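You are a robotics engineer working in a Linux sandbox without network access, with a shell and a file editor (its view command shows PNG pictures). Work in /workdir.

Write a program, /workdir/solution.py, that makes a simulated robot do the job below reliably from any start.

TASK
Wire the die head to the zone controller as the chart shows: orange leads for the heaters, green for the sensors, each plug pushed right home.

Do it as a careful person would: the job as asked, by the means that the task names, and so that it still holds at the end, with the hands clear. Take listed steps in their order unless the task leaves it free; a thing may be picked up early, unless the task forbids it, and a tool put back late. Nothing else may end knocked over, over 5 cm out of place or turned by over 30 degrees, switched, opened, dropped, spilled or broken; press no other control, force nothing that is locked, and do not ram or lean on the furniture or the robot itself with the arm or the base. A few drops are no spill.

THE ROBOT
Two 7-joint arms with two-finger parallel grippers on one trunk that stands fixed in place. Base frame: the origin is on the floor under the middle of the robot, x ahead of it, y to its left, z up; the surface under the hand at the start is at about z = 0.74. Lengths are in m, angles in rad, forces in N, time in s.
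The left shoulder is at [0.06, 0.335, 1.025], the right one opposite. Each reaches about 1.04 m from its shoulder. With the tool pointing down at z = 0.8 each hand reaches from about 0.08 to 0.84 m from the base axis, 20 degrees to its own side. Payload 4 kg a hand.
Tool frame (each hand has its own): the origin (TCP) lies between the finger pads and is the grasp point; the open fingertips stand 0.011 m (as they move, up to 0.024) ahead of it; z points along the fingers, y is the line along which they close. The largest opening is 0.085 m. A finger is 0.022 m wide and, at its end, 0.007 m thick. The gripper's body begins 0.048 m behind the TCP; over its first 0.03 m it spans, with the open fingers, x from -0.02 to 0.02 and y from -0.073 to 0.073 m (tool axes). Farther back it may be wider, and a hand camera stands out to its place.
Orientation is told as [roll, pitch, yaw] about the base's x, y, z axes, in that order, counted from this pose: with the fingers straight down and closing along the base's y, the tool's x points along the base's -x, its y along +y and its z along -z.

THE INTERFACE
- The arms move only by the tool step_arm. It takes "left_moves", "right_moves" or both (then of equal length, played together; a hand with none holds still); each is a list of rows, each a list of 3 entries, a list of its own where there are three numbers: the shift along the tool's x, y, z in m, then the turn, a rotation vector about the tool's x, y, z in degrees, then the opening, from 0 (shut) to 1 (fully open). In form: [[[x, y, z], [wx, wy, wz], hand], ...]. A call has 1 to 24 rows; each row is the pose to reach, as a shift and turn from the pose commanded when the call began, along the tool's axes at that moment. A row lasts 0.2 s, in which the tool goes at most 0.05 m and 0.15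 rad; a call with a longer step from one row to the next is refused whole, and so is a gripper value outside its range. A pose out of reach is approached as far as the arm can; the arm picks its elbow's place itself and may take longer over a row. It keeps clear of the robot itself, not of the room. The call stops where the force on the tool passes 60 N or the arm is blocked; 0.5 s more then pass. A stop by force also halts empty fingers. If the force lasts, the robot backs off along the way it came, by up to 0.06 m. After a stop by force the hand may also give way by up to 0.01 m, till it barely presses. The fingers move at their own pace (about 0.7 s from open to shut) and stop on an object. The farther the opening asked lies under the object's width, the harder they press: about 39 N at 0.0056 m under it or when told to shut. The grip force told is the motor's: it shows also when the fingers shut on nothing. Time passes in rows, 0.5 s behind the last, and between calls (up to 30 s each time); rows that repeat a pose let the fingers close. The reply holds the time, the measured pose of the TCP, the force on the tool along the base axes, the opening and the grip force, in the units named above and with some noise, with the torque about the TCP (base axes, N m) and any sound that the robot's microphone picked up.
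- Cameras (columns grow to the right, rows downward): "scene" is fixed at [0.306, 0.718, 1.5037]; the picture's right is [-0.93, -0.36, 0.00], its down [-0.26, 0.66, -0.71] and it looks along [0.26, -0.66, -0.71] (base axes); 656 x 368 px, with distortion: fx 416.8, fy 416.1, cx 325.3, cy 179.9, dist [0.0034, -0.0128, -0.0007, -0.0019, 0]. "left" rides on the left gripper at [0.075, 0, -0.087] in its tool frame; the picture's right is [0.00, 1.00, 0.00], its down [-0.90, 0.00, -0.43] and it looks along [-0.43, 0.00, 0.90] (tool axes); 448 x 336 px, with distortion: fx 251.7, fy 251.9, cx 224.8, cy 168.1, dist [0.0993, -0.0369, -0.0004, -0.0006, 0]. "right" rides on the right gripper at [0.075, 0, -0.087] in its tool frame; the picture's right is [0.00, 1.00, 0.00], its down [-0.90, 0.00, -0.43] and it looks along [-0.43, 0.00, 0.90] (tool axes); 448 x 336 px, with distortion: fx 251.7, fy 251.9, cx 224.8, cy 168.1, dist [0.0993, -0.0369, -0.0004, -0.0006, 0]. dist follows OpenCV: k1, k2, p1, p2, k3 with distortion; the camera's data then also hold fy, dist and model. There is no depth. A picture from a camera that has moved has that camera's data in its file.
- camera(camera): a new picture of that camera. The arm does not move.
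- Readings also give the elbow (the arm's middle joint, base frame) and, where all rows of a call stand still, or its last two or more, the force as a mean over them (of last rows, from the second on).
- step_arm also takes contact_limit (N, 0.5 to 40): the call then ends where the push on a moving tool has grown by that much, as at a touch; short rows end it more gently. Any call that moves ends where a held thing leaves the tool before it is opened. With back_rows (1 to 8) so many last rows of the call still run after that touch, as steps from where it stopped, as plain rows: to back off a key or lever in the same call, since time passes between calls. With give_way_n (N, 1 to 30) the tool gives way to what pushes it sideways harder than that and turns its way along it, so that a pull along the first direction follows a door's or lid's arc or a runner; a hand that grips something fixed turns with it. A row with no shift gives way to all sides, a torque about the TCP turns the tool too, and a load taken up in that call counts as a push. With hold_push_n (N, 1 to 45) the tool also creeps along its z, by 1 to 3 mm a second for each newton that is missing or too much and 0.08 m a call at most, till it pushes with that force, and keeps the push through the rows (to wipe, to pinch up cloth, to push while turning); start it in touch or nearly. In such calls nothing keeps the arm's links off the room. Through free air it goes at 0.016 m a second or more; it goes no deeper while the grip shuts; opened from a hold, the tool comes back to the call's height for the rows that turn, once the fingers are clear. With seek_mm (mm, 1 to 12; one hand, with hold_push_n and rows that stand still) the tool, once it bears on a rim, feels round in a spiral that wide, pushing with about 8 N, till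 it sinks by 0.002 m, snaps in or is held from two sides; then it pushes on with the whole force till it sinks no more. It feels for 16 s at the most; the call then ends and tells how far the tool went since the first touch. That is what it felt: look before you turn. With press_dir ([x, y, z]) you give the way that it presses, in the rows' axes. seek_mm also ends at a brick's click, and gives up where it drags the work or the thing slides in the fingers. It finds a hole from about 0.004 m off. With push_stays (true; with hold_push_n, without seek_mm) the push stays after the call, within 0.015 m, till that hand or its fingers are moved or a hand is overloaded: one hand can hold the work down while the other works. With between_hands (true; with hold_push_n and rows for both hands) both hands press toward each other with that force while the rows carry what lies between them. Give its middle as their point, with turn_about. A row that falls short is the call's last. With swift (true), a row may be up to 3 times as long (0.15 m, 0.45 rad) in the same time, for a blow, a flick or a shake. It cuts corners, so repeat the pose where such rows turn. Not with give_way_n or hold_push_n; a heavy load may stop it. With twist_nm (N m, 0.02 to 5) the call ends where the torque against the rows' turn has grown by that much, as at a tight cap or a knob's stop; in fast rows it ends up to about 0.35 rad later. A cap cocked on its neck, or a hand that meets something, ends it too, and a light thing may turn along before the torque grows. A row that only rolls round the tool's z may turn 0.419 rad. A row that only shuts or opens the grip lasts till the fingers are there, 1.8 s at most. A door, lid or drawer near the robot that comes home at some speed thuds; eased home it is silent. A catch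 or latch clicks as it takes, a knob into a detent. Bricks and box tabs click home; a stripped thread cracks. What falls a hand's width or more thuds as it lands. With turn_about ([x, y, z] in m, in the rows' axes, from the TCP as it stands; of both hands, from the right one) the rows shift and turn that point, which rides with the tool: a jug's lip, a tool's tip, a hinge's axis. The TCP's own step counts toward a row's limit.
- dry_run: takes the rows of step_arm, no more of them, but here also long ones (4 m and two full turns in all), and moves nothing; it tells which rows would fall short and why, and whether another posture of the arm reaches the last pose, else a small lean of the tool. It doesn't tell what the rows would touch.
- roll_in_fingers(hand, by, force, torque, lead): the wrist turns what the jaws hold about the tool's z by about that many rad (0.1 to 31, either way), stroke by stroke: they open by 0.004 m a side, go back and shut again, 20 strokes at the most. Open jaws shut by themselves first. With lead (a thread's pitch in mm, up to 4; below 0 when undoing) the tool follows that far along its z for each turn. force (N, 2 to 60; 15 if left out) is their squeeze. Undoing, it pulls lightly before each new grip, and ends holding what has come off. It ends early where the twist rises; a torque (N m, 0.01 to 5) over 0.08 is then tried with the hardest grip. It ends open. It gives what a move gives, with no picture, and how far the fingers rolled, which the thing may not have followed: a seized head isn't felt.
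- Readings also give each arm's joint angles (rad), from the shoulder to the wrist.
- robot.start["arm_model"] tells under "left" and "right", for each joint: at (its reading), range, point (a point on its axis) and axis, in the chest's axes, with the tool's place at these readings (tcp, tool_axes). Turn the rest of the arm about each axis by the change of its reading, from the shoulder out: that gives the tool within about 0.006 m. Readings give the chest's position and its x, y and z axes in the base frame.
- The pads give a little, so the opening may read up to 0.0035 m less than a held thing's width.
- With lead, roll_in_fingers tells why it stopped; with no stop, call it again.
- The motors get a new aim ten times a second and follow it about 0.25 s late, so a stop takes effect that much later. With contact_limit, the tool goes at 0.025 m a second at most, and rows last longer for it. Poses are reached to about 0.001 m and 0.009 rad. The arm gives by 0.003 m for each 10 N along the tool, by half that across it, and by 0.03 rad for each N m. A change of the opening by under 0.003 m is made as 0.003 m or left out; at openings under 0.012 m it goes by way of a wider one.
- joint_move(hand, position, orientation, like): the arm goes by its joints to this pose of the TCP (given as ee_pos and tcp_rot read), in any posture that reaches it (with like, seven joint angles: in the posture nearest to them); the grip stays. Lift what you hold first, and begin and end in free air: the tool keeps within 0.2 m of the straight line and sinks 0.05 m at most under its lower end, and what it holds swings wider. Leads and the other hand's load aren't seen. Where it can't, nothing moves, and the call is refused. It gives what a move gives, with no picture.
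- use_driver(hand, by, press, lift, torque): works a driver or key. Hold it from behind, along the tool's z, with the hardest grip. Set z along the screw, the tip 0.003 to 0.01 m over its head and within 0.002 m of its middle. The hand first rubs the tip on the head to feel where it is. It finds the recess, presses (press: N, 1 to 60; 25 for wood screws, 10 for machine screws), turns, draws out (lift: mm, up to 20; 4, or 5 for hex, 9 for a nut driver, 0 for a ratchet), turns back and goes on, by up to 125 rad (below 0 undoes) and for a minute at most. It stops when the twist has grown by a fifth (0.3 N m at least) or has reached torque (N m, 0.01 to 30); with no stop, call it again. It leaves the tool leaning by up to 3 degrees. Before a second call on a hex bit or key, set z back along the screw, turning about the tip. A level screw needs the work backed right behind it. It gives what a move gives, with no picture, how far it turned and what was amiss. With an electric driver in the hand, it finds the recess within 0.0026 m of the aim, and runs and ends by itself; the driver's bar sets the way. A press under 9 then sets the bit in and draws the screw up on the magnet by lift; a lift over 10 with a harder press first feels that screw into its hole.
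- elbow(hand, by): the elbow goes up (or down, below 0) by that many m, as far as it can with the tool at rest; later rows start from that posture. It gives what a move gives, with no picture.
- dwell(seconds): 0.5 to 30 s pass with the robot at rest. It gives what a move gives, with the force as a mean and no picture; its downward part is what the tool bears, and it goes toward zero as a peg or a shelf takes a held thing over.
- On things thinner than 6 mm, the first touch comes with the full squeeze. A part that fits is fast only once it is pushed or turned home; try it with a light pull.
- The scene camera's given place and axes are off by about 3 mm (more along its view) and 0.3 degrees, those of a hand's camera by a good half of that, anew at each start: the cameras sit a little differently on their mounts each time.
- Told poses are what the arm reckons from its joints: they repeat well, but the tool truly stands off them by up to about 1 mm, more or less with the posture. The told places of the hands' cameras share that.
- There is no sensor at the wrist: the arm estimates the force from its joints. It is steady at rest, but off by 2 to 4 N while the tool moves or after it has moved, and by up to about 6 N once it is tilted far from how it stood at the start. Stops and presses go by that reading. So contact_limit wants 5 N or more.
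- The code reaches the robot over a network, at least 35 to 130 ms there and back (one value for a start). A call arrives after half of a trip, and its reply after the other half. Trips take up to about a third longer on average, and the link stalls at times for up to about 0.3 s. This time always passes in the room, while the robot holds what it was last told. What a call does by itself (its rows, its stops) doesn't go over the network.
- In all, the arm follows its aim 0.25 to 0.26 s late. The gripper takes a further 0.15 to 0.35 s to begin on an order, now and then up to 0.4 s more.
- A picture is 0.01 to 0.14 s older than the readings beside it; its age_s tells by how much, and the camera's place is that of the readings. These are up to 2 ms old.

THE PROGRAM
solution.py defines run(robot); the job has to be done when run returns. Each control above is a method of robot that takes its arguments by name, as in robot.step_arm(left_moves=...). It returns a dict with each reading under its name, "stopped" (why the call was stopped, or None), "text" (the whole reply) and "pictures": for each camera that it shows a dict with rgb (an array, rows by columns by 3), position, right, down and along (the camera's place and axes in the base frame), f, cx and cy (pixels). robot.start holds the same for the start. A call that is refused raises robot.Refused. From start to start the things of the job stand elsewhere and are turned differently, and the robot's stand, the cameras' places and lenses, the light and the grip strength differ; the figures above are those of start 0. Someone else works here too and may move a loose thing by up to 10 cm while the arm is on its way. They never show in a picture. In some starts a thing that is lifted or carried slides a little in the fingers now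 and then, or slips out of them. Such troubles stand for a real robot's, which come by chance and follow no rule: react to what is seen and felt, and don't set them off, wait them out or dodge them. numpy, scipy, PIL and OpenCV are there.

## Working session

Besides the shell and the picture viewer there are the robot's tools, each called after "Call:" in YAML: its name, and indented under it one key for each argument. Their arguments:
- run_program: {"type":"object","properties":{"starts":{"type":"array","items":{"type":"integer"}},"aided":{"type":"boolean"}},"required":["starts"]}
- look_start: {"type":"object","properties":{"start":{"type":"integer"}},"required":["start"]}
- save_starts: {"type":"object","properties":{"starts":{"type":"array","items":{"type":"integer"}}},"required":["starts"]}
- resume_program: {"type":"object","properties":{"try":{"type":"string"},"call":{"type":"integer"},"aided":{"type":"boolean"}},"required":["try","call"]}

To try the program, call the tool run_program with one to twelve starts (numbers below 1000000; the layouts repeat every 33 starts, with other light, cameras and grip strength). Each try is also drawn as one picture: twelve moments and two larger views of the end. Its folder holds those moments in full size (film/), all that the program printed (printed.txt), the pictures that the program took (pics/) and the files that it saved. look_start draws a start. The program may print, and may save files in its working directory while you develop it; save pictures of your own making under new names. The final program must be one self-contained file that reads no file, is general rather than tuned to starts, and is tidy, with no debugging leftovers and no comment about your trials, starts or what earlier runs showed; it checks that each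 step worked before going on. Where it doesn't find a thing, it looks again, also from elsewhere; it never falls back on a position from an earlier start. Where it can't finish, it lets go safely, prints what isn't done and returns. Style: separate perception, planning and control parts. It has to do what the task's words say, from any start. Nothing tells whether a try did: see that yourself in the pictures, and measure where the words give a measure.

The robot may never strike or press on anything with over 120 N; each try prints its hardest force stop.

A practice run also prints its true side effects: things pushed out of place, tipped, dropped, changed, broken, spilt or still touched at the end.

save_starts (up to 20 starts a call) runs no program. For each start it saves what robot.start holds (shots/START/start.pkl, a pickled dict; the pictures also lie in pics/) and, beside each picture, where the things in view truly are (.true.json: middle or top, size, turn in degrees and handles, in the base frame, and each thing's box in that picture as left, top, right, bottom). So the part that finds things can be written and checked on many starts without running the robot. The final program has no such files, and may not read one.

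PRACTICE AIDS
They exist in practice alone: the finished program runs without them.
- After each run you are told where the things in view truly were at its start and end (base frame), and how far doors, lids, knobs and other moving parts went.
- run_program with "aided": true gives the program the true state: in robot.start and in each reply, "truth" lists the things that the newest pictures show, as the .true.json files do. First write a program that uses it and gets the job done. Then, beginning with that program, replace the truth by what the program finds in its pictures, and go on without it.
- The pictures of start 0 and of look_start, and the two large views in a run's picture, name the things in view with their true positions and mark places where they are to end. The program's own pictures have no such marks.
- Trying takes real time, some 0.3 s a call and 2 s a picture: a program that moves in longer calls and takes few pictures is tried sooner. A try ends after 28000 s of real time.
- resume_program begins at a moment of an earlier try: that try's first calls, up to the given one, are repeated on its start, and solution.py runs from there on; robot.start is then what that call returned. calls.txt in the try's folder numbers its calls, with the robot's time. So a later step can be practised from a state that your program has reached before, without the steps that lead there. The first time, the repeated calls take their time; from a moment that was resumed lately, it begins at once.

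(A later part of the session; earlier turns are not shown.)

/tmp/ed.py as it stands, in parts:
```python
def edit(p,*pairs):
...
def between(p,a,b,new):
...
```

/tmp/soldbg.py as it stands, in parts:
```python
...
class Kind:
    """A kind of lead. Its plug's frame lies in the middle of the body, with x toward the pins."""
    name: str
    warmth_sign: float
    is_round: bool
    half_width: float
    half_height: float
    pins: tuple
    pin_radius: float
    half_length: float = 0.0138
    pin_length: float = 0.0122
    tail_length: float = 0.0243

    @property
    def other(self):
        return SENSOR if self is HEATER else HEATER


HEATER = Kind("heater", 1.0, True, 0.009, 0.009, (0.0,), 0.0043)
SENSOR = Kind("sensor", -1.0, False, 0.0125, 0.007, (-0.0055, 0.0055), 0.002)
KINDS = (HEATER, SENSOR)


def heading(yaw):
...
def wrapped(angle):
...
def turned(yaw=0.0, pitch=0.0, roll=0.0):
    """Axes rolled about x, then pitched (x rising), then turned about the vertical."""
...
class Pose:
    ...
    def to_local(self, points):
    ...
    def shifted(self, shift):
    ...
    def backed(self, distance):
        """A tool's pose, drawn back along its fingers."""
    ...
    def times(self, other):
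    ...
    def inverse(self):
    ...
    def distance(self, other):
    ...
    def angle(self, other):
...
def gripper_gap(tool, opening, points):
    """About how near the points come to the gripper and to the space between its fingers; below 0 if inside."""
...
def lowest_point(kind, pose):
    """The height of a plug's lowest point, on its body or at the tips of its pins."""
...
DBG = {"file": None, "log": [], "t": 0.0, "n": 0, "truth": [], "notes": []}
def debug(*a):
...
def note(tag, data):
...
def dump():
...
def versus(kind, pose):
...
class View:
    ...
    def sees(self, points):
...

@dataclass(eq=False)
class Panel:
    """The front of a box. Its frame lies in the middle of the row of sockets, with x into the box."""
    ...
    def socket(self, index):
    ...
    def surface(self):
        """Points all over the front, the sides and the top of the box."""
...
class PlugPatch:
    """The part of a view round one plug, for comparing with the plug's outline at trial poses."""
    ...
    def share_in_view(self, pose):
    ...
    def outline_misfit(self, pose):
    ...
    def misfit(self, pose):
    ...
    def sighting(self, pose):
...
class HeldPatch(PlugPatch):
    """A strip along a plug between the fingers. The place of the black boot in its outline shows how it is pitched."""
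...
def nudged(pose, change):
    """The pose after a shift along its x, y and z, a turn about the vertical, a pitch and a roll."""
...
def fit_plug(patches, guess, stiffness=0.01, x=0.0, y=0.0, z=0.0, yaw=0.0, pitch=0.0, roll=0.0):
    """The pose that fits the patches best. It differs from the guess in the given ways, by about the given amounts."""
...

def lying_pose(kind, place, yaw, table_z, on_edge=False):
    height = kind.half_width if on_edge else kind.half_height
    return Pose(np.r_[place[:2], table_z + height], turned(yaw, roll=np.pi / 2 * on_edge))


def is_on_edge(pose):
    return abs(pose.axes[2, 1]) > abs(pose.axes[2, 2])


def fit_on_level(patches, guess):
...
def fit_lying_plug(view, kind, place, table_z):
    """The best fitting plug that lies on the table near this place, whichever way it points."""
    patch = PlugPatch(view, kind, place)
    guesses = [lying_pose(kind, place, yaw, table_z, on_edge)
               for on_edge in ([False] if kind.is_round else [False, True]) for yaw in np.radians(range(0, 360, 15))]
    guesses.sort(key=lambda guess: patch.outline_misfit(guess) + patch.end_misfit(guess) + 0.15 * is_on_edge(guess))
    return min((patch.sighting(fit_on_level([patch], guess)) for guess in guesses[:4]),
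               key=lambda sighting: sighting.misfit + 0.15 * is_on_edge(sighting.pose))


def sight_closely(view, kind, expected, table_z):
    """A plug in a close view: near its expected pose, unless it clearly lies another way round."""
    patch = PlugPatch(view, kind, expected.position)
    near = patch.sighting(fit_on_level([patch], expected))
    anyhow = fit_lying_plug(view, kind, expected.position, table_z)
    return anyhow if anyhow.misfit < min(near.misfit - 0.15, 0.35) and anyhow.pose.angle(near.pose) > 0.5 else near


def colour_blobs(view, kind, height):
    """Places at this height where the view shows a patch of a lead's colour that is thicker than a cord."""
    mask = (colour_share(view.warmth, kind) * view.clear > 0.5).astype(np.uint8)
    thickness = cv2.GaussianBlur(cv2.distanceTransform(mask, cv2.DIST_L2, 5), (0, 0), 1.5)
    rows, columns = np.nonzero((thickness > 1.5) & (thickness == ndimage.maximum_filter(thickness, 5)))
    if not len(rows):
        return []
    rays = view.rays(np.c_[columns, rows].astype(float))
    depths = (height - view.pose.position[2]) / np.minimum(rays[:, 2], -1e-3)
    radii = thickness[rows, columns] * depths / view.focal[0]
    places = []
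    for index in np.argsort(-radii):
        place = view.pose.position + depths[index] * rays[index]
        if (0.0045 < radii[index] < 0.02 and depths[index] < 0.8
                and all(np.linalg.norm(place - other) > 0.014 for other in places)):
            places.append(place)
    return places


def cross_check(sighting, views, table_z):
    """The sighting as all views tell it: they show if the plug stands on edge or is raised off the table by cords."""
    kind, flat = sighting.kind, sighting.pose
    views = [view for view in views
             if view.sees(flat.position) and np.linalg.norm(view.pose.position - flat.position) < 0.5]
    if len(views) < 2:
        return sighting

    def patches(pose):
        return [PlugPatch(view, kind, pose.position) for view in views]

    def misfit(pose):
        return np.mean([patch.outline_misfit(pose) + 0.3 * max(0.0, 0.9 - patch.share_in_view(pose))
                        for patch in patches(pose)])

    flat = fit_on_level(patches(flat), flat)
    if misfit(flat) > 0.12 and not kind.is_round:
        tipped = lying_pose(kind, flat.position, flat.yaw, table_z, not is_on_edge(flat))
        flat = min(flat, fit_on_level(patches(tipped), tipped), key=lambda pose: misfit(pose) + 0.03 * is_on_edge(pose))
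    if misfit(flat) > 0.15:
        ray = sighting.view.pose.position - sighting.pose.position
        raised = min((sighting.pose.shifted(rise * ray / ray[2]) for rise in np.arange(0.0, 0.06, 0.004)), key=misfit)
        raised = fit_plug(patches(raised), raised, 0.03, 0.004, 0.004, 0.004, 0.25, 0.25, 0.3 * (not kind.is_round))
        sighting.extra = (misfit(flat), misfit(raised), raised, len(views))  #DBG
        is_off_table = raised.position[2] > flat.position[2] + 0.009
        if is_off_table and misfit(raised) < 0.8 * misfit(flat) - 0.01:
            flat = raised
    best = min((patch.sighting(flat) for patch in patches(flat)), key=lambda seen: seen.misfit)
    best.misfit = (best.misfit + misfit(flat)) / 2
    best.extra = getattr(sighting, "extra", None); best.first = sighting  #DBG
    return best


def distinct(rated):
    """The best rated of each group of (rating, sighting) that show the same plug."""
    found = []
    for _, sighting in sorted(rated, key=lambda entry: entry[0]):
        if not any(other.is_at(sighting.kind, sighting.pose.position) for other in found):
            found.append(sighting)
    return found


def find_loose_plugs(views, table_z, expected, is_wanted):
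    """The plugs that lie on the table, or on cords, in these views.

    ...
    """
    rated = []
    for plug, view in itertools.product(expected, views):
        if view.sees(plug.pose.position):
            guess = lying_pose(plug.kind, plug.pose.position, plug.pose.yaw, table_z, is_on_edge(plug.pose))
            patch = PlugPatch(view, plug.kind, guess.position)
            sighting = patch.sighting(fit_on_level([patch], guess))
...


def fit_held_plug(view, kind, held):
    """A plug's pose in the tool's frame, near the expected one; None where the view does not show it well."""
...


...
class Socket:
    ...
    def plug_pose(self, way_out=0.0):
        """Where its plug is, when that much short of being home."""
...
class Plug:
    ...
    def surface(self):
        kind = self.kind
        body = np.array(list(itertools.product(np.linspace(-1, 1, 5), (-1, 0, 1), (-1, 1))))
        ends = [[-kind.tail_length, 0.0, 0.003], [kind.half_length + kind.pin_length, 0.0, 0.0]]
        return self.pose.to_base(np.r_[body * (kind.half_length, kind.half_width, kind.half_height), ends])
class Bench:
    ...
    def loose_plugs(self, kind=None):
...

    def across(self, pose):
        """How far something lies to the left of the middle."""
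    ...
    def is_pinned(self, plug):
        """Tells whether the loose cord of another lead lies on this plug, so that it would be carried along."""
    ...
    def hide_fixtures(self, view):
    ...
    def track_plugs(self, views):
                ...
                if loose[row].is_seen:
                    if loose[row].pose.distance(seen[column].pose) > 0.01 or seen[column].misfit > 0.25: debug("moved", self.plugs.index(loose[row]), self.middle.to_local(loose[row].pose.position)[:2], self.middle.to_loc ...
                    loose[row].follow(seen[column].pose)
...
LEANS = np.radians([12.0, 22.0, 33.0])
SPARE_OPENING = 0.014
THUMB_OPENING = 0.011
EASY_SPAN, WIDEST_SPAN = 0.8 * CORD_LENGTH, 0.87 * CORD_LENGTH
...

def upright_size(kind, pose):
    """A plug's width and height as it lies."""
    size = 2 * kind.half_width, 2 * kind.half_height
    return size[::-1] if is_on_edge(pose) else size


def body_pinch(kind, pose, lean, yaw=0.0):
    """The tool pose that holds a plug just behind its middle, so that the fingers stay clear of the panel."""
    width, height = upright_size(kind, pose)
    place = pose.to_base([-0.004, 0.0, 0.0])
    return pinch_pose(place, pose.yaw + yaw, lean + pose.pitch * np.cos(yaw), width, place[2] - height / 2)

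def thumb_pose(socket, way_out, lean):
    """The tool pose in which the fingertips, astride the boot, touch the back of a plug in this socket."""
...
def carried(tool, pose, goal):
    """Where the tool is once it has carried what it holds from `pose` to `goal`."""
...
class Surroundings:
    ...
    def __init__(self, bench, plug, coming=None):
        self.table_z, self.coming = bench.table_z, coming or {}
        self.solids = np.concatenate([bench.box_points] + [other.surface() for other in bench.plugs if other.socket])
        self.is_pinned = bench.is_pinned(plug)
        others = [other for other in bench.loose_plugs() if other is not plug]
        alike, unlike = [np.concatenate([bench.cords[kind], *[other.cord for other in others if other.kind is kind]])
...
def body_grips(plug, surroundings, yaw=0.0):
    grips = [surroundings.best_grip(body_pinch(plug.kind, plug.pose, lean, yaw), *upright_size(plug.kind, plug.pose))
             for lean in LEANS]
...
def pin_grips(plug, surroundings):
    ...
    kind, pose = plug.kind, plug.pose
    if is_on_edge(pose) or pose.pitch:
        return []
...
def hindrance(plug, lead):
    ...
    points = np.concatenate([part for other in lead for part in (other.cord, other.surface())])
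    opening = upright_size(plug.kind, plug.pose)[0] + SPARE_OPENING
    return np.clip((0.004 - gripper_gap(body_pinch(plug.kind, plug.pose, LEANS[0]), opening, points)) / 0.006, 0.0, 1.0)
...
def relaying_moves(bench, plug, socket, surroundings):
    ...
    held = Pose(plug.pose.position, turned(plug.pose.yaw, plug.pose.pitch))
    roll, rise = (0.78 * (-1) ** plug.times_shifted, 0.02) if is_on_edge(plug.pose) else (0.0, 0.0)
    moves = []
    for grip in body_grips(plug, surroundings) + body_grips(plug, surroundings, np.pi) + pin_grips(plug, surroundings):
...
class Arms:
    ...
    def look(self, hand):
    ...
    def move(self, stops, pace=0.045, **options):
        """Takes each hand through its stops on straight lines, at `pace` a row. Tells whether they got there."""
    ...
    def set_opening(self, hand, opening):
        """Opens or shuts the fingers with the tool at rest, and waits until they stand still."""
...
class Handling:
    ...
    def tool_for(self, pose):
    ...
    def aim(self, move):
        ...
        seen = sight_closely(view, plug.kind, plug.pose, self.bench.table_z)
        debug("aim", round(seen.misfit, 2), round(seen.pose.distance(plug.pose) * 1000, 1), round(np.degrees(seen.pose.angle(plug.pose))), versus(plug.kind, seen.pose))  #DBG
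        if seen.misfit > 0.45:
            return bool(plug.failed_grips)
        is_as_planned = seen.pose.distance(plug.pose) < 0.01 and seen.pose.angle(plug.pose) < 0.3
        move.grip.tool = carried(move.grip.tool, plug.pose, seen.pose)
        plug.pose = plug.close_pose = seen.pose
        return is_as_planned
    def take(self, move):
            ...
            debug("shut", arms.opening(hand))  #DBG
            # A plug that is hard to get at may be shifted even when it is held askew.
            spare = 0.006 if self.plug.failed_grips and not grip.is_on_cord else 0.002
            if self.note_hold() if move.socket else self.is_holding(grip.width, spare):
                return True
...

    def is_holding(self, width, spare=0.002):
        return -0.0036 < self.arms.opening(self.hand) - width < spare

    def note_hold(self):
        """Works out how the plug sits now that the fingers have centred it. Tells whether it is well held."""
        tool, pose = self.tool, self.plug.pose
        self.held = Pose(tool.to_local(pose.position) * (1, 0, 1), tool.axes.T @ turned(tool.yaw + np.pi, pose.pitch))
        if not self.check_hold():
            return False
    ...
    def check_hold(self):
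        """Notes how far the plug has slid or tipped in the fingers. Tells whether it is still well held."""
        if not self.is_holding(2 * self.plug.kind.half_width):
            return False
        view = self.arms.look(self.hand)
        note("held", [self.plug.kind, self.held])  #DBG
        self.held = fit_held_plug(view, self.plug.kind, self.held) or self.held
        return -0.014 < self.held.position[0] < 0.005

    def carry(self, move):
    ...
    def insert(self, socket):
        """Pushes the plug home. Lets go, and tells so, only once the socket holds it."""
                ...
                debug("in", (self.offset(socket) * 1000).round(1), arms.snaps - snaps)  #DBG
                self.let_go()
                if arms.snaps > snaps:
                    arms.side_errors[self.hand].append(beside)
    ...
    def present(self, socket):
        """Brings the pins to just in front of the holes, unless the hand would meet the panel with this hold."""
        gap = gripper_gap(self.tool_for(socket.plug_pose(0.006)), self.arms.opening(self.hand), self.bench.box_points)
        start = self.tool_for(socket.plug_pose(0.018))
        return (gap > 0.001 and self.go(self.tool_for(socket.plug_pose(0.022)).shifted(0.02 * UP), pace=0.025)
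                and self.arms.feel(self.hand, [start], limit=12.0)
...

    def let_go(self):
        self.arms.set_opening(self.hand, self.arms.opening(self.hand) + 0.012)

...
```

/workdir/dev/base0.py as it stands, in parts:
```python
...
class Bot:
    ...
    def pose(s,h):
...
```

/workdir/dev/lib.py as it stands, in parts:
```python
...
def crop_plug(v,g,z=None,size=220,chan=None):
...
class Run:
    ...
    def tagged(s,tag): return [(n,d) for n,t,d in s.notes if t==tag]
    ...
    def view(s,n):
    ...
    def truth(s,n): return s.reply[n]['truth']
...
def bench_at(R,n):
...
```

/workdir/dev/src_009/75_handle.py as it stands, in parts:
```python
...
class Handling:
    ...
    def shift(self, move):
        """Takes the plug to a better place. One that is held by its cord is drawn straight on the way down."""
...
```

View /workdir/v/a.png

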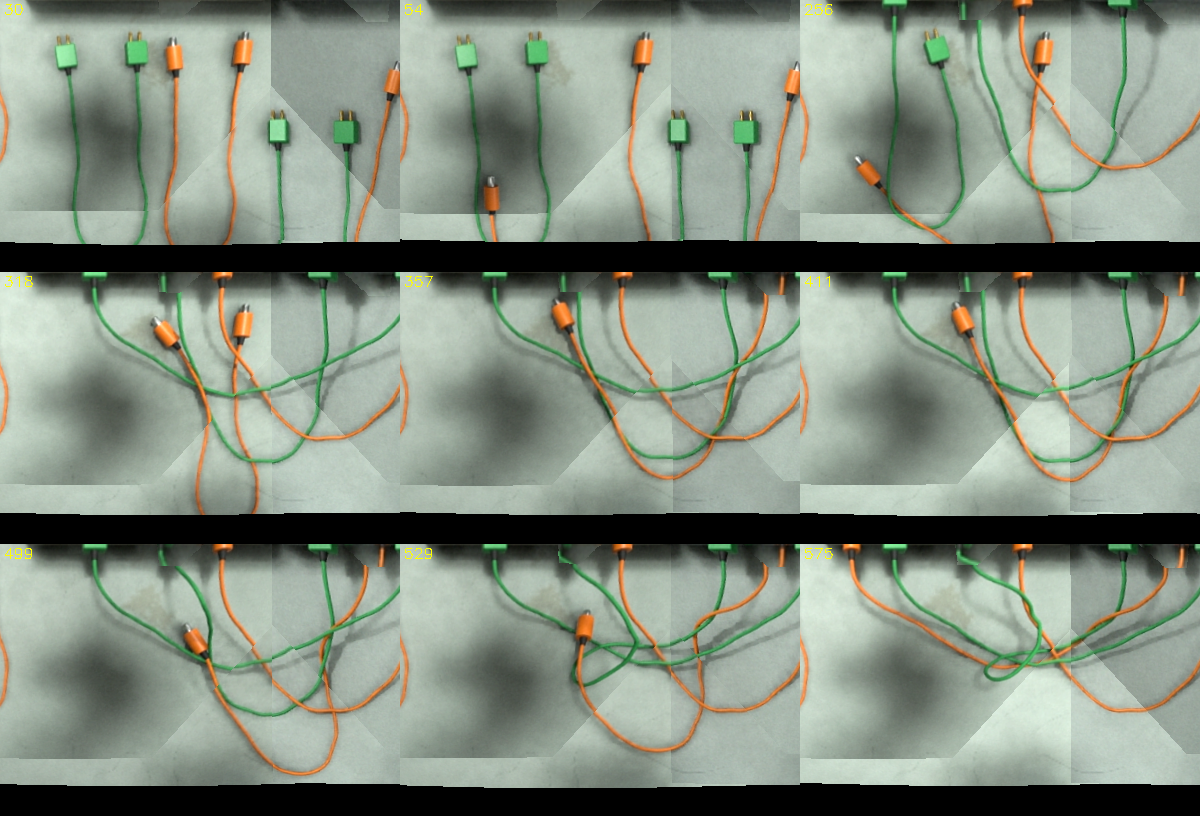

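```bash
cd /workdir; grep  "==\|FAILED\|shut\|EDGE" runs/019_start44/dbg.txt | sed -e 's/entry \[0. 0.\] //;s/ \+/ /g;s/== plug //' | cut -c1-110 | tail -62 | awk '/shut|FAILED/{printf " | %s %s", $3,$4; next}{printf "\n%s",$0}'; echo; python3 /tmp/cl.py 019_start44 $(grep -B3 "shut 0.02[789]" runs/019_start44/dbg.txt | grep " aim " | sed 's/.*#\([0-9]*\)\].*/\1/' | paste -sd,) 015_start16 $(grep -B3 "shut 0.02[789]" runs/015_start16/dbg.txt | grep " aim " | sed 's/.*#\([0-9]*\)\].*/\1/' | paste -sd,)
```

```text
[733 #503] 6 sensor [-0.208 -0.058] -51 -> 9 right lean 28 entry [ 0. -45.] risk 0.65 cost -2.85 | shut 0.0148 | FAILED 
[770 #525] 6 sensor [-0.203 -0.055] -48 -> 9 right lean 12 risk 2.00 cost 0.73 | shut 0.014 | FAILED 
[804 #547] 6 sensor [-0.201 -0.045] 147 -> [-0.246 0.081] right lean 41 entry [-30. -45.] risk 0.37 cost 0.01 | shut 0.014 | FAILED 
[839 #569] 6 sensor [-0.198 -0.04 ] 158 -> [-0.143 -0.175] right lean 3 CORD risk 0.00 cost -0.82 | shut 0.0029 | FAILED 
[879 #594] 6 sensor [-0.19 -0.057] -71 -> 9 right lean 12 risk 2.00 cost 1.87 | shut 0.014 | FAILED 
[914 #615] 6 sensor [-0.193 -0.054] -71 -> [-0.265 0.21 ] left lean 22 entry [-100. 0.] CORD risk 0.50 cost 1. | shut 0.0 | FAILED 
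[952 #635] 6 sensor [-0.192 -0.033] 111 -> 9 left lean 23 entry [-60. 25.] risk 1.32 cost 0.76
[952 #636] 6 sensor [-0.192 -0.033] 111 -> 9 right lean 23 entry [-60. 25.] risk 1.32 cost 1.20 | shut 0.014 | FAILED 
[990 #658] 6 sensor [-0.193 -0.027] 112 -> [-0.168 -0.142] right lean 22 CORD risk 0.00 cost -0.04 | shut 0.0029 | FAILED 
[1028 #681] moved 6 [-0.1928 -0.027 ] [-0.1648 -0.0313] -22 0.2172 EDGE UP 5 0
[1028 #681] 6 sensor [-0.165 -0.031] -22 -> [-0.264 0.071] right lean 33 risk 1.64 cost 2.52 | shut 0.014
[1078 #708] moved 6 [-0.25 0.06] [-0.2705 0.0359] -84 0.0741 EDGE 
[1078 #708] 6 sensor [-0.271 0.036] -84 -> [-0.262 0.183] right lean 12 entry [ 0. -25.] risk 0.23 cost 0.27
[1078 #709] 6 sensor [-0.271 0.036] -84 -> [-0.257 0.17 ] left lean 12 entry [ 0. -25.] risk 0.23 cost 0.35 | shut 0.014
[1131 #738] 6 sensor [-0.226 0.185] -60 -> 9 right lean 12 entry [ 0. -45.] risk 2.00 cost 1.43 | FAILED 
[1167 #757] 6 sensor [-0.209 0.197] -35 -> 9 right lean 33 risk 0.64 cost -0.32 | shut 0.0272 | FAILED 
[1199 #778] 6 sensor [-0.209 0.197] -36 -> 9 right lean 33 risk 0.37 cost 0.65 | shut 0.0272 | FAILED 
[1236 #799] 6 sensor [-0.209 0.197] -37 -> 9 right lean 33 entry [ 0. -25.] risk 0.55 cost 1.51 | shut 0.0275 | FAILED 
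[1275 #821] 9 sensor [-0.037 -0.353] -59 -> [-0.049 -0.33 ] right lean 0 PIN risk 0.30 cost 1.98 | shut 0.0151
[1323 #848] 9 sensor [-0.05 -0.365] -57 -> 5 left lean 33 risk 0.00 cost 1.20 | shut 0.0248
[1409 #910] 7 sensor [-0.103 -0.366] -70 -> 11 right lean 12 risk 0.00 cost -4.41 | shut 0.0252
[1472 #947] 6 sensor [-0.208 0.195] -37 -> 9 right lean 33 entry [ 0. 25.] risk 0.76 cost 2.93 | shut 0.0281 | FAILED 
[1508 #969] 6 sensor [-0.207 0.196] -35 -> 9 right lean 33 risk 0.88 cost 5.15 | FAILED 
[1525 #982] 6 sensor [-0.207 0.196] -35 -> [-0.224 0.33 ] left lean 0 PIN risk 2.30 cost 5.63 | shut 0.0148
[1573 #1009] 6 sensor [-0.242 0.283] 21 -> 9 right lean 12 entry [ 0. -25.] risk 1.60 cost 1.73 | shut 0.0288 | FAILED 
[1607 #1031] 6 sensor [-0.242 0.282] 22 -> 9 right lean 22 entry [-30. 0.] risk 1.60 cost 2.80 | shut 0.0284 | FAILED 
```

View /workdir/v/a.png

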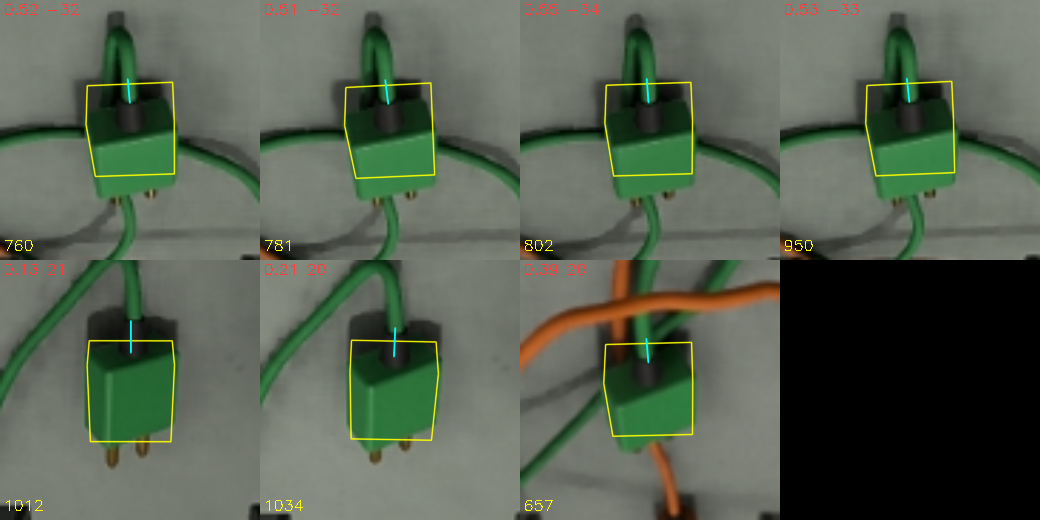

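```bash
cd /workdir; cat /tmp/res.py; cat dev/src/10_view.py; python3 - <<'E'
import sys; sys.path.insert(0,'/workdir/dev')
from lib import *
R=Run('021_start110'); ims=[]
for n in (529,534,571):
    v=R.view(n); ims.append(cv2.resize(np.clip(v.rgb*(0.6+0.7*v.clear[...,None]),0,255).astype(np.uint8)[130:336,120:330],None,fx=1.8,fy=1.8))
Image.fromarray(np.hstack(ims)).save('v/a.png')
E
```

```text
# res.py RUN n moves : builds a solution.py that goes on from the survey at call n of that run
import sys,subprocess,base64,pickle
sys.path.insert(0,'/workdir/dev')
subprocess.run('cd /workdir; python3 dev/build.py',shell=True)
from lib import *
R=Run(sys.argv[1]); n,d=min(R.tagged('survey'),key=lambda s:abs(s[0]-int(sys.argv[2])))
import soldbg
tol=lambda x:[tol(y) for y in x] if isinstance(x,(list,tuple)) else x
state=dict(mounts={h:m.tolist() for h,m in R.mounts.items()},panels=[(p.pose.position.tolist(),p.pose.axes.tolist()) for p in R.panels],plugs=[(k.name,p.position.tolist(),p.axes.tolist(),s,q) for k,p,s,c,seen,q in d[1]])
s=open('/workdir/solution.py').read()
s=s.replace('def run(robot):','''STATE = %r
def restore(self):
    self.arms.mount_errors = {h: np.array(m) for h, m in STATE["mounts"].items()}
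    panels = [Panel(Pose(np.array(p), np.array(a))) for p, a in STATE["panels"]]
    b = self.bench = Bench(panels, [(0, 1), (1, 0), (2, 2)])
    note("calib", [self.arms.mount_errors, [p.pose for p in panels]])
    b.plugs = [Plug(HEATER if k == "heater" else SENSOR, Pose(np.array(p), np.array(a))) for k, p, a, s, q in STATE["plugs"]]
    for plug, (k, p, a, s, q) in zip(b.plugs, STATE["plugs"]):
        plug.partner = b.plugs[q] if q is not None else None
        if s is not None: plug.socket = b.sockets[s]; plug.socket.plug = plug
Job.get_bearings = restore
Job.MOST_MOVES = %s


def run(robot):'''%(state,sys.argv[3]))
open('/workdir/solution.py','w').write(s); print('resume at',n)
# ----------------------------------------------------------------------------------------------------------------------
# Perception: pictures
# ----------------------------------------------------------------------------------------------------------------------

class View:
    """A hand camera's picture. `warmth` is about 1 on orange, -1 on green and 0 on grey."""

    def __init__(self, picture, hand, tool, opening, mount_error):
        self.hand, self.tool = hand, tool
        self.rgb = np.asarray(picture["rgb"], np.float32)
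        u, _, v = np.linalg.svd(np.array([picture["right"], picture["down"], picture["along"]], float).T)
        self.told = Pose(np.array(picture["position"], float), u @ v)
        self.focal = np.array([picture["f"], picture.get("fy", picture["f"])])
        self.centre = np.array([picture["cx"], picture["cy"]])
        self.distortion = np.array(picture.get("dist", np.zeros(5)), float)
        self.correct(mount_error)
        self.grey = self.rgb.mean(axis=2)
        smooth = cv2.GaussianBlur(self.rgb, (0, 0), 0.6) + 6.0
        ratio = np.log(smooth[..., 0] / smooth[..., 1])
        self.warmth = (ratio - np.median(ratio[self.grey > np.median(self.grey)])) / 0.6
        self.tinged = {kind: cv2.dilate(colour_share(self.warmth, kind), np.ones((3, 3))) for kind in KINDS}
        self.clear = np.ones(self.grey.shape, np.float32)
        for block, side in itertools.product(gripper_blocks(opening)[:3], (-1, 1)):
            self.cover(tool.to_base([(x, side * y, z) for z, *span in block for x in span[:2] for y in span[2:]]))

    def clear_of(self, bodies):
        """The mask of what is in plain view, less what lies behind these convex bodies."""
        clear = self.clear.copy()
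        for corners in bodies:
            outline = cv2.convexHull(np.round(self.project(corners) * 8).astype(np.int32))
            cv2.fillConvexPoly(clear, outline, 0.0, shift=3)
        return clear

    def cover(self, corners):
        self.clear = self.clear_of([corners])

    def correct(self, mount_error):
        self.pose = self.told.times(Pose(mount_error[:3], Rotation.from_rotvec(mount_error[3:]).as_matrix()))

    def project(self, points):
        local = self.pose.to_local(points)
        depth = np.maximum(local[..., 2], 1e-4)
        x, y = np.clip(local[..., 0] / depth, -1.4, 1.4), np.clip(local[..., 1] / depth, -1.2, 1.2)
        k1, k2, p1, p2, k3 = self.distortion
        r2 = x * x + y * y
        gain = 1 + r2 * (k1 + r2 * (k2 + r2 * k3))
        bent = np.stack([x * gain + 2 * p1 * x * y + p2 * (r2 + 2 * x * x),
                         y * gain + p1 * (r2 + 2 * y * y) + 2 * p2 * x * y], axis=-1)
        return bent * self.focal + self.centre

    def rays(self, pixels):
        normal = (np.reshape(pixels, (-1, 1, 2)) - self.centre) / self.focal
        plain = cv2.undistortPoints(normal, np.eye(3), self.distortion).reshape(-1, 2)
        return np.c_[plain, np.ones(len(plain))] @ self.pose.axes.T

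    def sees(self, points):
        return self.sample(self.clear, points) > 0.99

    def sample(self, channel, points):
        return sample_at(channel, self.project(points))


def sample_at(channel, pixels):
    return ndimage.map_coordinates(channel, pixels.reshape(-1, 2).T[::-1], order=1).reshape(pixels.shape[:-1])


def plane_grid(origin, across, down, columns, rows):
    """Points origin + column * across + row * down, as an image of places."""
    return origin + np.asarray(columns)[None, :, None] * across + np.asarray(rows)[:, None, None] * down


def colour_share(warmth, kind):
    """How surely a pixel has the colour of this kind of lead, from 0 to 1."""
    return np.clip((kind.warmth_sign * warmth - 0.15) / 0.4, 0.0, 1.0)


def peak_offset(before, at, after):
    bend = before - 2 * at + after
    return 0.5 * (before - after) / bend if bend < 0 else 0.0
```

View /workdir/v/a.png

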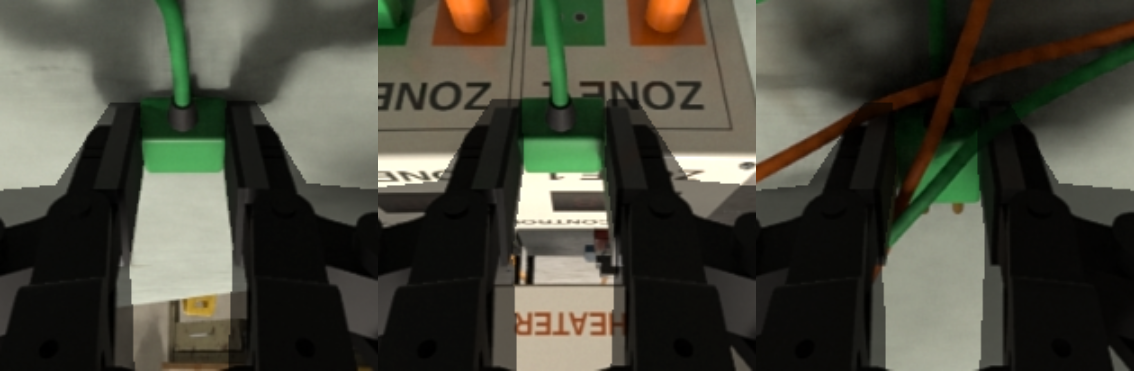

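```bash
cd /workdir; cat > /tmp/e_roll.py <<'E'
import sys; sys.path.insert(0,'/tmp')
from ed import edit
edit('00_head.py',
('''    @property
    def lean(self):''','''    @property
    def roll(self):
        """How far a plug is rolled from lying flat, whichever side is up."""
        return float(wrapped(2 * np.arctan2(self.axes[2, 1], self.axes[2, 2])) / 2)

    @property
    def lean(self):'''),
('''    @property
    def other(self):
        return SENSOR if self is HEATER else HEATER
''','''    @property
    def other(self):
        return SENSOR if self is HEATER else HEATER

    def size(self, roll):
        """The width and the height of its body when that is rolled by this angle."""
        width, height = 2 * self.half_width, 2 * self.half_height
        cos, sin = (1.0, 0.0) if self.is_round else np.abs([np.cos(roll), np.sin(roll)])
        return width * cos + height * sin, width * sin + height * cos
'''))
edit('30_plugs.py',
('''def lying_pose(kind, place, yaw, table_z, on_edge=False):
    height = kind.half_width if on_edge else kind.half_height
    return Pose(np.r_[place[:2], table_z + height], turned(yaw, roll=np.pi / 2 * on_edge))


def is_on_edge(pose):
    return abs(pose.axes[2, 1]) > abs(pose.axes[2, 2])
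''','''def lying_pose(kind, place, yaw, table_z, roll=0.0):
    return Pose(np.r_[place[:2], table_z + kind.size(roll)[1] / 2], turned(yaw, roll=roll))


def is_on_edge(pose):
    return abs(pose.roll) > 0.8
'''),
('''    guesses = [lying_pose(kind, place, yaw, table_z, on_edge)
               for on_edge in ([False] if kind.is_round else [False, True]) for yaw in np.radians(range(0, 360, 15))]''',
'''    guesses = [lying_pose(kind, place, yaw, table_z, roll)
               for roll in ([0.0] if kind.is_round else [0.0, np.pi / 2]) for yaw in np.radians(range(0, 360, 15))]'''),
('''they show if the plug stands on edge or is raised off the table by cords."""''','''they show if its twisted cord rolls the plug, or if cords raise it."""'''),
('''    if misfit(flat) > 0.12 and not kind.is_round:
        tipped = lying_pose(kind, flat.position, flat.yaw, table_z, not is_on_edge(flat))
        flat = min(flat, fit_on_level(patches(tipped), tipped), key=lambda pose: misfit(pose) + 0.03 * is_on_edge(pose))
''','''    if not kind.is_round and (misfit(flat) > ROLL_GATE or flat.roll):
        guesses = [lying_pose(kind, flat.position, flat.yaw, table_z, roll) for roll in np.radians(ROLLS)]
        rolled = [fit_on_level(patches(guess), guess) for guess in guesses]
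        sighting.rolls = [misfit(pose) for pose in rolled]  #DBG
        flat = min(rolled, key=lambda pose: misfit(pose) + 0.03 * bool(pose.roll))
'''),
('''best.first = sighting  #DBG''','''best.first = sighting; best.rolls = getattr(sighting, "rolls", None)  #DBG'''),
('''table_z, is_on_edge(plug.pose))
            patch''','''table_z, plug.pose.roll)
            patch'''),
('''@dataclass(eq=False)
class Sighting:''','''ROLL_GATE = 0.0
ROLLS = (-60, -30, 0, 30, 60, 90)


@dataclass(eq=False)
class Sighting:'''))
E
cat /tmp/ed.py; python3 /tmp/e_roll.py; cat > /tmp/rl.py <<'E'
import sys,glob; sys.path.insert(0,'/workdir/dev')
from lib import *
import soldbg; soldbg.DBG['file']='off'
out=[]
for name,ns in [a.split(':') for a in sys.argv[2:]]:
    R=Run(name); S=R.tagged('survey')
    S=[s for s in S if s[0]>=int(ns)] if ns[0]!='/' else S[::int(ns[1:])]
    for n,d in S:
        b=bench_at(R,n); cams=[c for c in R.cams if c<=n][-d[0]:]; V=[R.view(c) for c in cams]
        for v in V: b.hide_fixtures(v)
        T=[t for c in cams for t in R.truth(c) if t['name'].endswith('sensor plug')]
        for p in b.loose_plugs(SENSOR):
            g=lying_pose(SENSOR,p.pose.position,p.pose.yaw,b.table_z); vs=[v for v in V if v.sees(g.position)]
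            if len(vs)<2: continue
            s=cross_check(Sighting(SENSOR,g,0,vs[0]),V,b.table_z)
            if getattr(s,'rolls',None) is None: continue
            t=[t for t in T if np.linalg.norm(np.array(t['centre'])-g.position)<0.02]
            out.append((name,n,b.plugs.index(p),np.array(s.rolls),(t[0]['centre'][2]-0.74)*1000 if t else np.nan))
pickle.dump(out,open(sys.argv[1],'wb'))
E
(time python3 /tmp/rl.py /tmp/rl1.pkl 021_start110:560 019_start44:480) 2>&1 | grep real & python3 /tmp/rl.py /tmp/rl2.pkl 021_start{74,70,79,82,102,80}:/2 020_start{38,41}:/2; wait; python3 - <<'E'
import pickle,numpy as np
np.set_printoptions(precision=2,suppress=True)
last=None
for r in pickle.load(open('/tmp/rl1.pkl','rb')):
    if r[3].argmin()!=2 or r[4]>8:
        if r[1] in (593,686,713,815,882,903,503,547,635,708,757,947,1009,988): print(r[0][-3:],r[1],r[2],r[3],round(r[4],1))
B=pickle.load(open('/tmp/rl2.pkl','rb')); print(len(B), np.percentile([r[3][2] for r in B],[50,75,90,97]))
for r in B:
    if r[3][2]-r[3].min()>0.005: print(r[0][-3:],r[1],r[2],r[3],round(r[4],1))
E
```

```text
def edit(p,*pairs):
    p='/workdir/dev/src/'+p; s=open(p).read()
    for a,b in pairs:
        assert s.count(a)==1,(p,a,s.count(a))
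        s=s.replace(a,b)
    open(p,'w').write(s)
def between(p,a,b,new):
    p='/workdir/dev/src/'+p; s=open(p).read(); assert s.count(a)==1,(a,s.count(a)); i=s.index(a); j=s.index(b,i) if b else len(s)
    open(p,'w').write(s[:i]+new+s[j:])
real	0m23.413s
110 593 8 [0.12 0.13 0.2  0.16 0.31 0.27] 13.0
110 635 8 [0.14 0.13 0.19 0.16 0.31 0.3 ] 13.0
110 686 8 [0.14 0.09 0.15 0.12 0.23 0.19] 13.0
110 713 8 [0.12 0.19 0.24 0.21 0.34 0.25] 14.0
110 815 8 [0.09 0.18 0.22 0.19 0.27 0.18] 14.0
110 882 8 [0.09 0.18 0.21 0.19 0.27 0.18] 14.0
110 882 10 [0.25 0.14 0.15 0.12 0.19 0.3 ] nan
110 903 8 [0.09 0.18 0.21 0.19 0.27 0.19] 14.0
110 903 10 [0.26 0.13 0.16 0.11 0.18 0.3 ] nan
110 988 8 [0.08 0.17 0.19 0.17 0.31 0.16] 14.0
110 988 10 [0.26 0.14 0.16 0.11 0.18 0.24] nan
t44 503 6 [0.23 0.16 0.2  0.15 0.13 0.28] 18.0
t44 547 6 [0.19 0.24 0.27 0.24 0.36 0.27] 21.0
t44 635 6 [0.15 0.19 0.24 0.21 0.24 0.31] 21.0
t44 708 6 [0.36 0.45 0.42 0.45 0.35 0.06] 12.0
t44 757 6 [0.17 0.1  0.18 0.12 0.24 0.24] 14.0
t44 947 6 [0.17 0.12 0.19 0.13 0.24 0.25] 14.0
t44 1009 6 [0.18 0.03 0.09 0.06 0.09 0.23] 12.0
217 [0.05 0.06 0.07 0.09]
t38 425 11 [0.24 0.19 0.18 0.14 0.16 0.22] 7.0
```

```bash
cd /workdir; cat > /tmp/e_roll2.py <<'E'
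import sys; sys.path.insert(0,'/tmp')
from ed import edit, between
edit('30_plugs.py',
('''ROLL_GATE = 0.0
ROLLS = (-60, -30, 0, 30, 60, 90)


''',''),
('''def is_on_edge(pose):
''','''def is_rolled(pose):
    return abs(pose.roll) > 0.2


def is_on_edge(pose):
'''))
between('30_plugs.py','def sight_closely(','def colour_blobs(','''def patches_round(views, kind, pose):
    return [PlugPatch(view, kind, pose.position) for view in views]


def mean_misfit(views, kind, pose):
    return np.mean([patch.outline_misfit(pose) + 0.3 * max(0.0, 0.9 - patch.share_in_view(pose))
                    for patch in patches_round(views, kind, pose)])


def fit_roll(views, kind, pose, table_z):
    """The best fitting pose of a lying plug, which a twisted cord may hold rolled up on an edge."""
    pose = fit_on_level(patches_round(views, kind, pose), pose)
    if kind.is_round or not is_rolled(pose) and mean_misfit(views, kind, pose) < 0.085:
        return pose
    guesses = [lying_pose(kind, pose.position, pose.yaw, table_z, roll) for roll in np.radians(range(-75, 91, 15))]
    return min((fit_on_level(patches_round(views, kind, guess), guess) for guess in guesses),
               key=lambda fit: mean_misfit(views, kind, fit) + 0.03 * is_rolled(fit))


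def sight_closely(view, kind, expected, table_z):
    """A plug in a close view: near its expected pose, unless it clearly lies another way round."""
    patch = PlugPatch(view, kind, expected.position)
    may_be_rolled = is_rolled(expected) and not expected.pitch
    near = patch.sighting(fit_roll([view], kind, expected, table_z) if may_be_rolled
                          else fit_on_level([patch], expected))
    anyhow = fit_lying_plug(view, kind, expected.position, table_z)
    return anyhow if anyhow.misfit < min(near.misfit - 0.15, 0.35) and anyhow.pose.angle(near.pose) > 0.5 else near


''')
between('30_plugs.py','def cross_check(','def distinct(','''def cross_check(sighting, views, table_z):
    """The sighting as all views tell it: they show if the plug lies rolled or is raised off the table by cords."""
    kind, place = sighting.kind, sighting.pose.position
    views = [view for view in views if view.sees(place) and np.linalg.norm(view.pose.position - place) < 0.5]
    if len(views) < 2:
        return sighting
    misfit = functools.partial(mean_misfit, views, kind)
    pose = fit_roll(views, kind, sighting.pose, table_z)
    if misfit(pose) > 0.15:
        ray = sighting.view.pose.position - place
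        raised = min((sighting.pose.shifted(rise * ray / ray[2]) for rise in np.arange(0.0, 0.06, 0.004)), key=misfit)
        raised = fit_plug(patches_round(views, kind, raised), raised, 0.03, 0.004, 0.004, 0.004, 0.25, 0.25,
                          0.3 * (not kind.is_round))
        is_off_table = lowest_point(kind, raised) > table_z + 0.009 or raised.position[2] > pose.position[2] + 0.009
        if is_off_table and misfit(raised) < 0.8 * misfit(pose) - 0.01:
            pose = raised
    best = min((patch.sighting(pose) for patch in patches_round(views, kind, pose)), key=lambda seen: seen.misfit)
    best.misfit = (best.misfit + misfit(pose)) / 2
    return best


''')
edit('30_plugs.py',('''        is_off_table = lowest_point(kind, raised) > table_z + 0.009 or raised.position[2] > pose.position[2] + 0.009
''','''        is_off_table = raised.position[2] > table_z + kind.half_height + 0.009
'''))
between('30_plugs.py','def fit_held_plug(',None,'''def squared(held):
    """A pose in the tool's frame as the fingers set it: midway between them, and flat against them."""
    ahead, across = held.axes[:, 0] * (1, 0, 1), np.array([0.0, 1.0, 0.0])
    ahead /= np.linalg.norm(ahead)
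    return Pose(held.position * (1, 0, 1), np.c_[ahead, across, np.cross(ahead, across)])


def fit_held_plug(view, kind, held, opening):
    """A plug's pose in the tool's frame, near the expected one; None where nothing explains the fingers' opening.

    A flat plug that lay rolled jams between them on two of its edges.
    """
    is_jammed = not kind.is_round and opening > 2 * kind.half_width + 0.0014
    expected = view.tool.times(squared(held))
    patch = HeldPatch(view, kind, expected.position)
    fit = functools.partial(fit_plug, [patch], stiffness=0.02, x=0.005, y=0.001, roll=0.2 * is_jammed)
    poses = [fit(nudged(expected, (0, 0, 0, 0, pitch, roll)), pitch=0.2)
             for pitch in (0.0, -0.35, 0.35) for roll in ((-0.45, 0.45) if is_jammed else (0.0,))]
    pose = min(poses, key=lambda pose: patch.outline_misfit(pose) + 0.06 * abs(pose.pitch - expected.pitch)
               + 3 * pose.distance(expected))
    debug("held", (expected.to_local(pose.position) * 1000).round(1), "pitch", np.degrees(pose.pitch - expected.pitch).round(1), "ROLL %.0f" % np.degrees(pose.roll - expected.roll) * is_jammed, round(patch.outline_misfit(pose), 2), versus(kind, pose))  #DBG
    if patch.outline_misfit(pose) > 0.12:
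        return None if is_jammed else squared(held)
    if abs(pose.pitch - expected.pitch) < 0.11:
        pose = fit(nudged(expected, (0, 0, 0, 0, 0, (pose.roll - expected.roll) * is_jammed)))
    roll = (pose.roll - expected.roll) * is_jammed
    if is_jammed and abs(kind.size(roll)[0] - opening) > 0.0018:
        return None
    return squared(view.tool.inverse().times(pose)).times(Pose(np.zeros(3), turned(roll=roll)))

''')
edit('50_bench.py',
('''"EDGE" * int(is_on_edge(seen[column].pose))''','''"ROLLED %.0f" % np.degrees(seen[column].pose.roll) * int(is_rolled(seen[column].pose))'''),
('''or seen[column].misfit > 0.25: debug''','''or seen[column].misfit > 0.25 or is_rolled(seen[column].pose): debug'''),
('''    def across(self, pose):''','''    def solids(self):
        """Points on what stands fast: the boxes and the plugs in their sockets."""
        return np.concatenate([self.box_points] + [plug.surface() for plug in self.plugs if plug.socket])

    def across(self, pose):'''),
('''        body = np.array(list(itertools.product(np.linspace(-1, 1, 5), (-1, 0, 1), (-1, 1))))
''','''        body = np.array(list(itertools.product(np.linspace(-1, 1, 5), (-1, 0, 1), (-1, 1))))
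'''))
edit('60_plan.py',
('''def upright_size(kind, pose):
    """A plug's width and height as it lies."""
    size = 2 * kind.half_width, 2 * kind.half_height
    return size[::-1] if is_on_edge(pose) else size


''',''),
('''    width, height = upright_size(kind, pose)
''','''    width, height = kind.size(pose.roll)
'''),
('''def thumb_pose(''','''def corrected_pinch(grip, pose, seen):
    """The grip's tool pose for a plug that is `seen` a little off its pose.

    The tool follows a rolled plug as far as the table lets it, so that the plug sits straighter in the fingers.
    """
    tilt = 0.0 if is_on_edge(seen) or seen.pitch else np.clip(seen.roll, -MOST_TILT, MOST_TILT)
    level = Pose(np.r_[pose.position[:2], seen.position[2]], turned(pose.yaw))
    tool = carried(grip.tool, level, Pose(seen.position, turned(seen.yaw, roll=tilt)))
    return tool.backed((grip.width / 2 + 0.012) * abs(np.tan(tilt)))


def thumb_pose('''),
('''SPARE_OPENING = 0.014
''','''MOST_TILT = np.radians(15.0)
SPARE_OPENING = 0.014
'''),
('''        self.solids = np.concatenate([bench.box_points] + [other.surface() for other in bench.plugs if other.socket])
        self.is_pinned = bench.is_pinned(plug)
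''','''        self.solids, self.is_pinned = bench.solids(), bench.is_pinned(plug)
'''),
('*upright_size(plug.kind, plug.pose))','*plug.kind.size(plug.pose.roll))'),
('''    if is_on_edge(pose) or pose.pitch:''','''    if is_rolled(pose) or pose.pitch:'''),
('upright_size(plug.kind, plug.pose)[0]','plug.kind.size(plug.pose.roll)[0]'),
('''    roll, rise = (0.78 * (-1) ** plug.times_shifted, 0.02) if is_on_edge(plug.pose) else (0.0, 0.0)
''','''    way_down = -np.sign(plug.pose.roll) if abs(plug.pose.roll) < 1.4 else (-1) ** plug.times_shifted
    roll, rise = (0.78 * way_down, 0.02) if is_on_edge(plug.pose) else (0.0, 0.0)
'''))
edit('75_handle.py',
('''        is_as_planned = seen.pose.distance(plug.pose) < 0.01 and seen.pose.angle(plug.pose) < 0.3
        move.grip.tool = carried(move.grip.tool, plug.pose, seen.pose)
''','''        is_as_planned = seen.pose.distance(plug.pose) < 0.012 and abs(wrapped(seen.pose.yaw - plug.pose.yaw)) < 0.3
        move.grip.tool = corrected_pinch(move.grip, plug.pose, seen.pose)
'''),
('''round(np.degrees(seen.pose.angle(plug.pose))), versus''','''round(np.degrees(seen.pose.angle(plug.pose))), "ROLLED %.0f" % np.degrees(seen.pose.roll) * int(is_rolled(seen.pose)), versus'''),
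('''            # A plug that is hard to get at may be shifted even when it is held askew.
            spare = 0.006 if self.plug.failed_grips and not grip.is_on_cord else 0.002
            if self.note_hold() if move.socket else self.is_holding(grip.width, spare):''','''            if self.note_hold() if move.socket else self.is_holding(grip):'''),
('''    def is_holding(self, width, spare=0.002):
        return -0.0036 < self.arms.opening(self.hand) - width < spare
''','''    def is_holding(self, grip):
        """Tells whether the hold will do for a shift. A plug that lies awkwardly may be held askew for that."""
        least, most = grip.width, grip.width + 0.002
        if not grip.is_on_cord and (self.plug.failed_grips or is_rolled(self.plug.pose)):
            least, most = min(least, 2 * self.plug.kind.half_height), most + 0.004
        return least - 0.0036 < self.arms.opening(self.hand) < most
'''),
('''        self.held = Pose(tool.to_local(pose.position) * (1, 0, 1), tool.axes.T @ turned(tool.yaw + np.pi, pose.pitch))
''','''        self.held = tool.inverse().times(pose)
'''),
('''        """Notes how far the plug has slid or tipped in the fingers. Tells whether it is still well held."""
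        if not self.is_holding(2 * self.plug.kind.half_width):
            return False
        view = self.arms.look(self.hand)
        note("held", [self.plug.kind, self.held])  #DBG
        self.held = fit_held_plug(view, self.plug.kind, self.held) or self.held
        return -0.014 < self.held.position[0] < 0.005
''','''        """Notes how far the plug has slid, tipped or rolled in the fingers. Tells whether it is still well held."""
        kind, opening = self.plug.kind, self.arms.opening(self.hand)
        if not kind.size(0.0)[0] - 0.0036 < opening < kind.size(0.5)[0] + 0.002:
            return False
        view = self.arms.look(self.hand)
        note("held", [self.plug.kind, self.held])  #DBG
        held = fit_held_plug(view, kind, self.held, opening)
        self.held = held or self.held
        return bool(held) and -0.014 < held.position[0] < 0.005
'''),
('''unless the hand would meet the panel with this hold."""
        gap = gripper_gap(self.tool_for(socket.plug_pose(0.006)), self.arms.opening(self.hand), self.bench.box_points)
        start = self.tool_for(socket.plug_pose(0.018))
        return (gap > 0.001 and self.go''','''unless the hand has no room there with this hold."""
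        start, end = (self.tool_for(socket.plug_pose(way_out)) for way_out in (0.018, 0.006))
        to_boxes, to_plugs = (gripper_gap(end, self.arms.opening(self.hand), points)
                              for points in (self.bench.box_points, self.bench.solids()))
        debug("ROOM", to_boxes, to_plugs) if to_plugs < 0.002 else None  #DBG
        return (to_boxes > 0.001 and to_plugs > -0.003
                and self.go'''),
('''                self.let_go()
                if arms.snaps > snaps:''','''                self.let_go(0.012 if abs(self.tool.roll) < 0.2 else 0.005)
                if arms.snaps > snaps:'''),
('''    def let_go(self):
        self.arms.set_opening(self.hand, self.arms.opening(self.hand) + 0.012)''','''    def let_go(self, spare=0.012):
        self.arms.set_opening(self.hand, self.arms.opening(self.hand) + spare)'''))
E
python3 /tmp/e_roll2.py; grep -n "upright_size\|is_holding\|\.extra\b\|\.first" dev/src/*.py; cat > /tmp/rl3.py <<'E'
import sys,glob; sys.path.insert(0,'/workdir/dev')
from lib import *
import soldbg; soldbg.DBG['file']='off'
ims=[]
for a in sys.argv[1:]:
    name,ns=a.split(':'); R=Run(name); A=dict(R.tagged('aim'))
    for n in map(int,ns.split(',')):
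        kind,pose=A[n]; v=R.view(n); b=bench_at(R,n); b.hide_fixtures(v)
        s=sight_closely(v,kind,lying_pose(kind,pose.position,pose.yaw,b.table_z,0.5),b.table_z)
        s.pixel_size=v.pose.to_local(s.pose.position)[2]/v.focal[0]; im=crop_plug(v,s,size=170)
        cv2.putText(im,'%d r%.0f'%(n,np.degrees(s.pose.roll)),(3,162),0,.5,(255,255,0)); ims.append(im)
while len(ims)%7: ims.append(ims[0]*0)
Image.fromarray(np.vstack([np.hstack(ims[i:i+7]) for i in range(0,len(ims),7)])).save('/workdir/v/a.png')
E
python3 /tmp/rl3.py 021_start110:523,564,596,638,660,689,716,885,906,991 019_start44:760,1012,1034 015_start16:657
```

```text
dev/src/75_handle.py:77:            if self.note_hold() if move.socket else self.is_holding(grip):
dev/src/75_handle.py:83:    def is_holding(self, grip):
```

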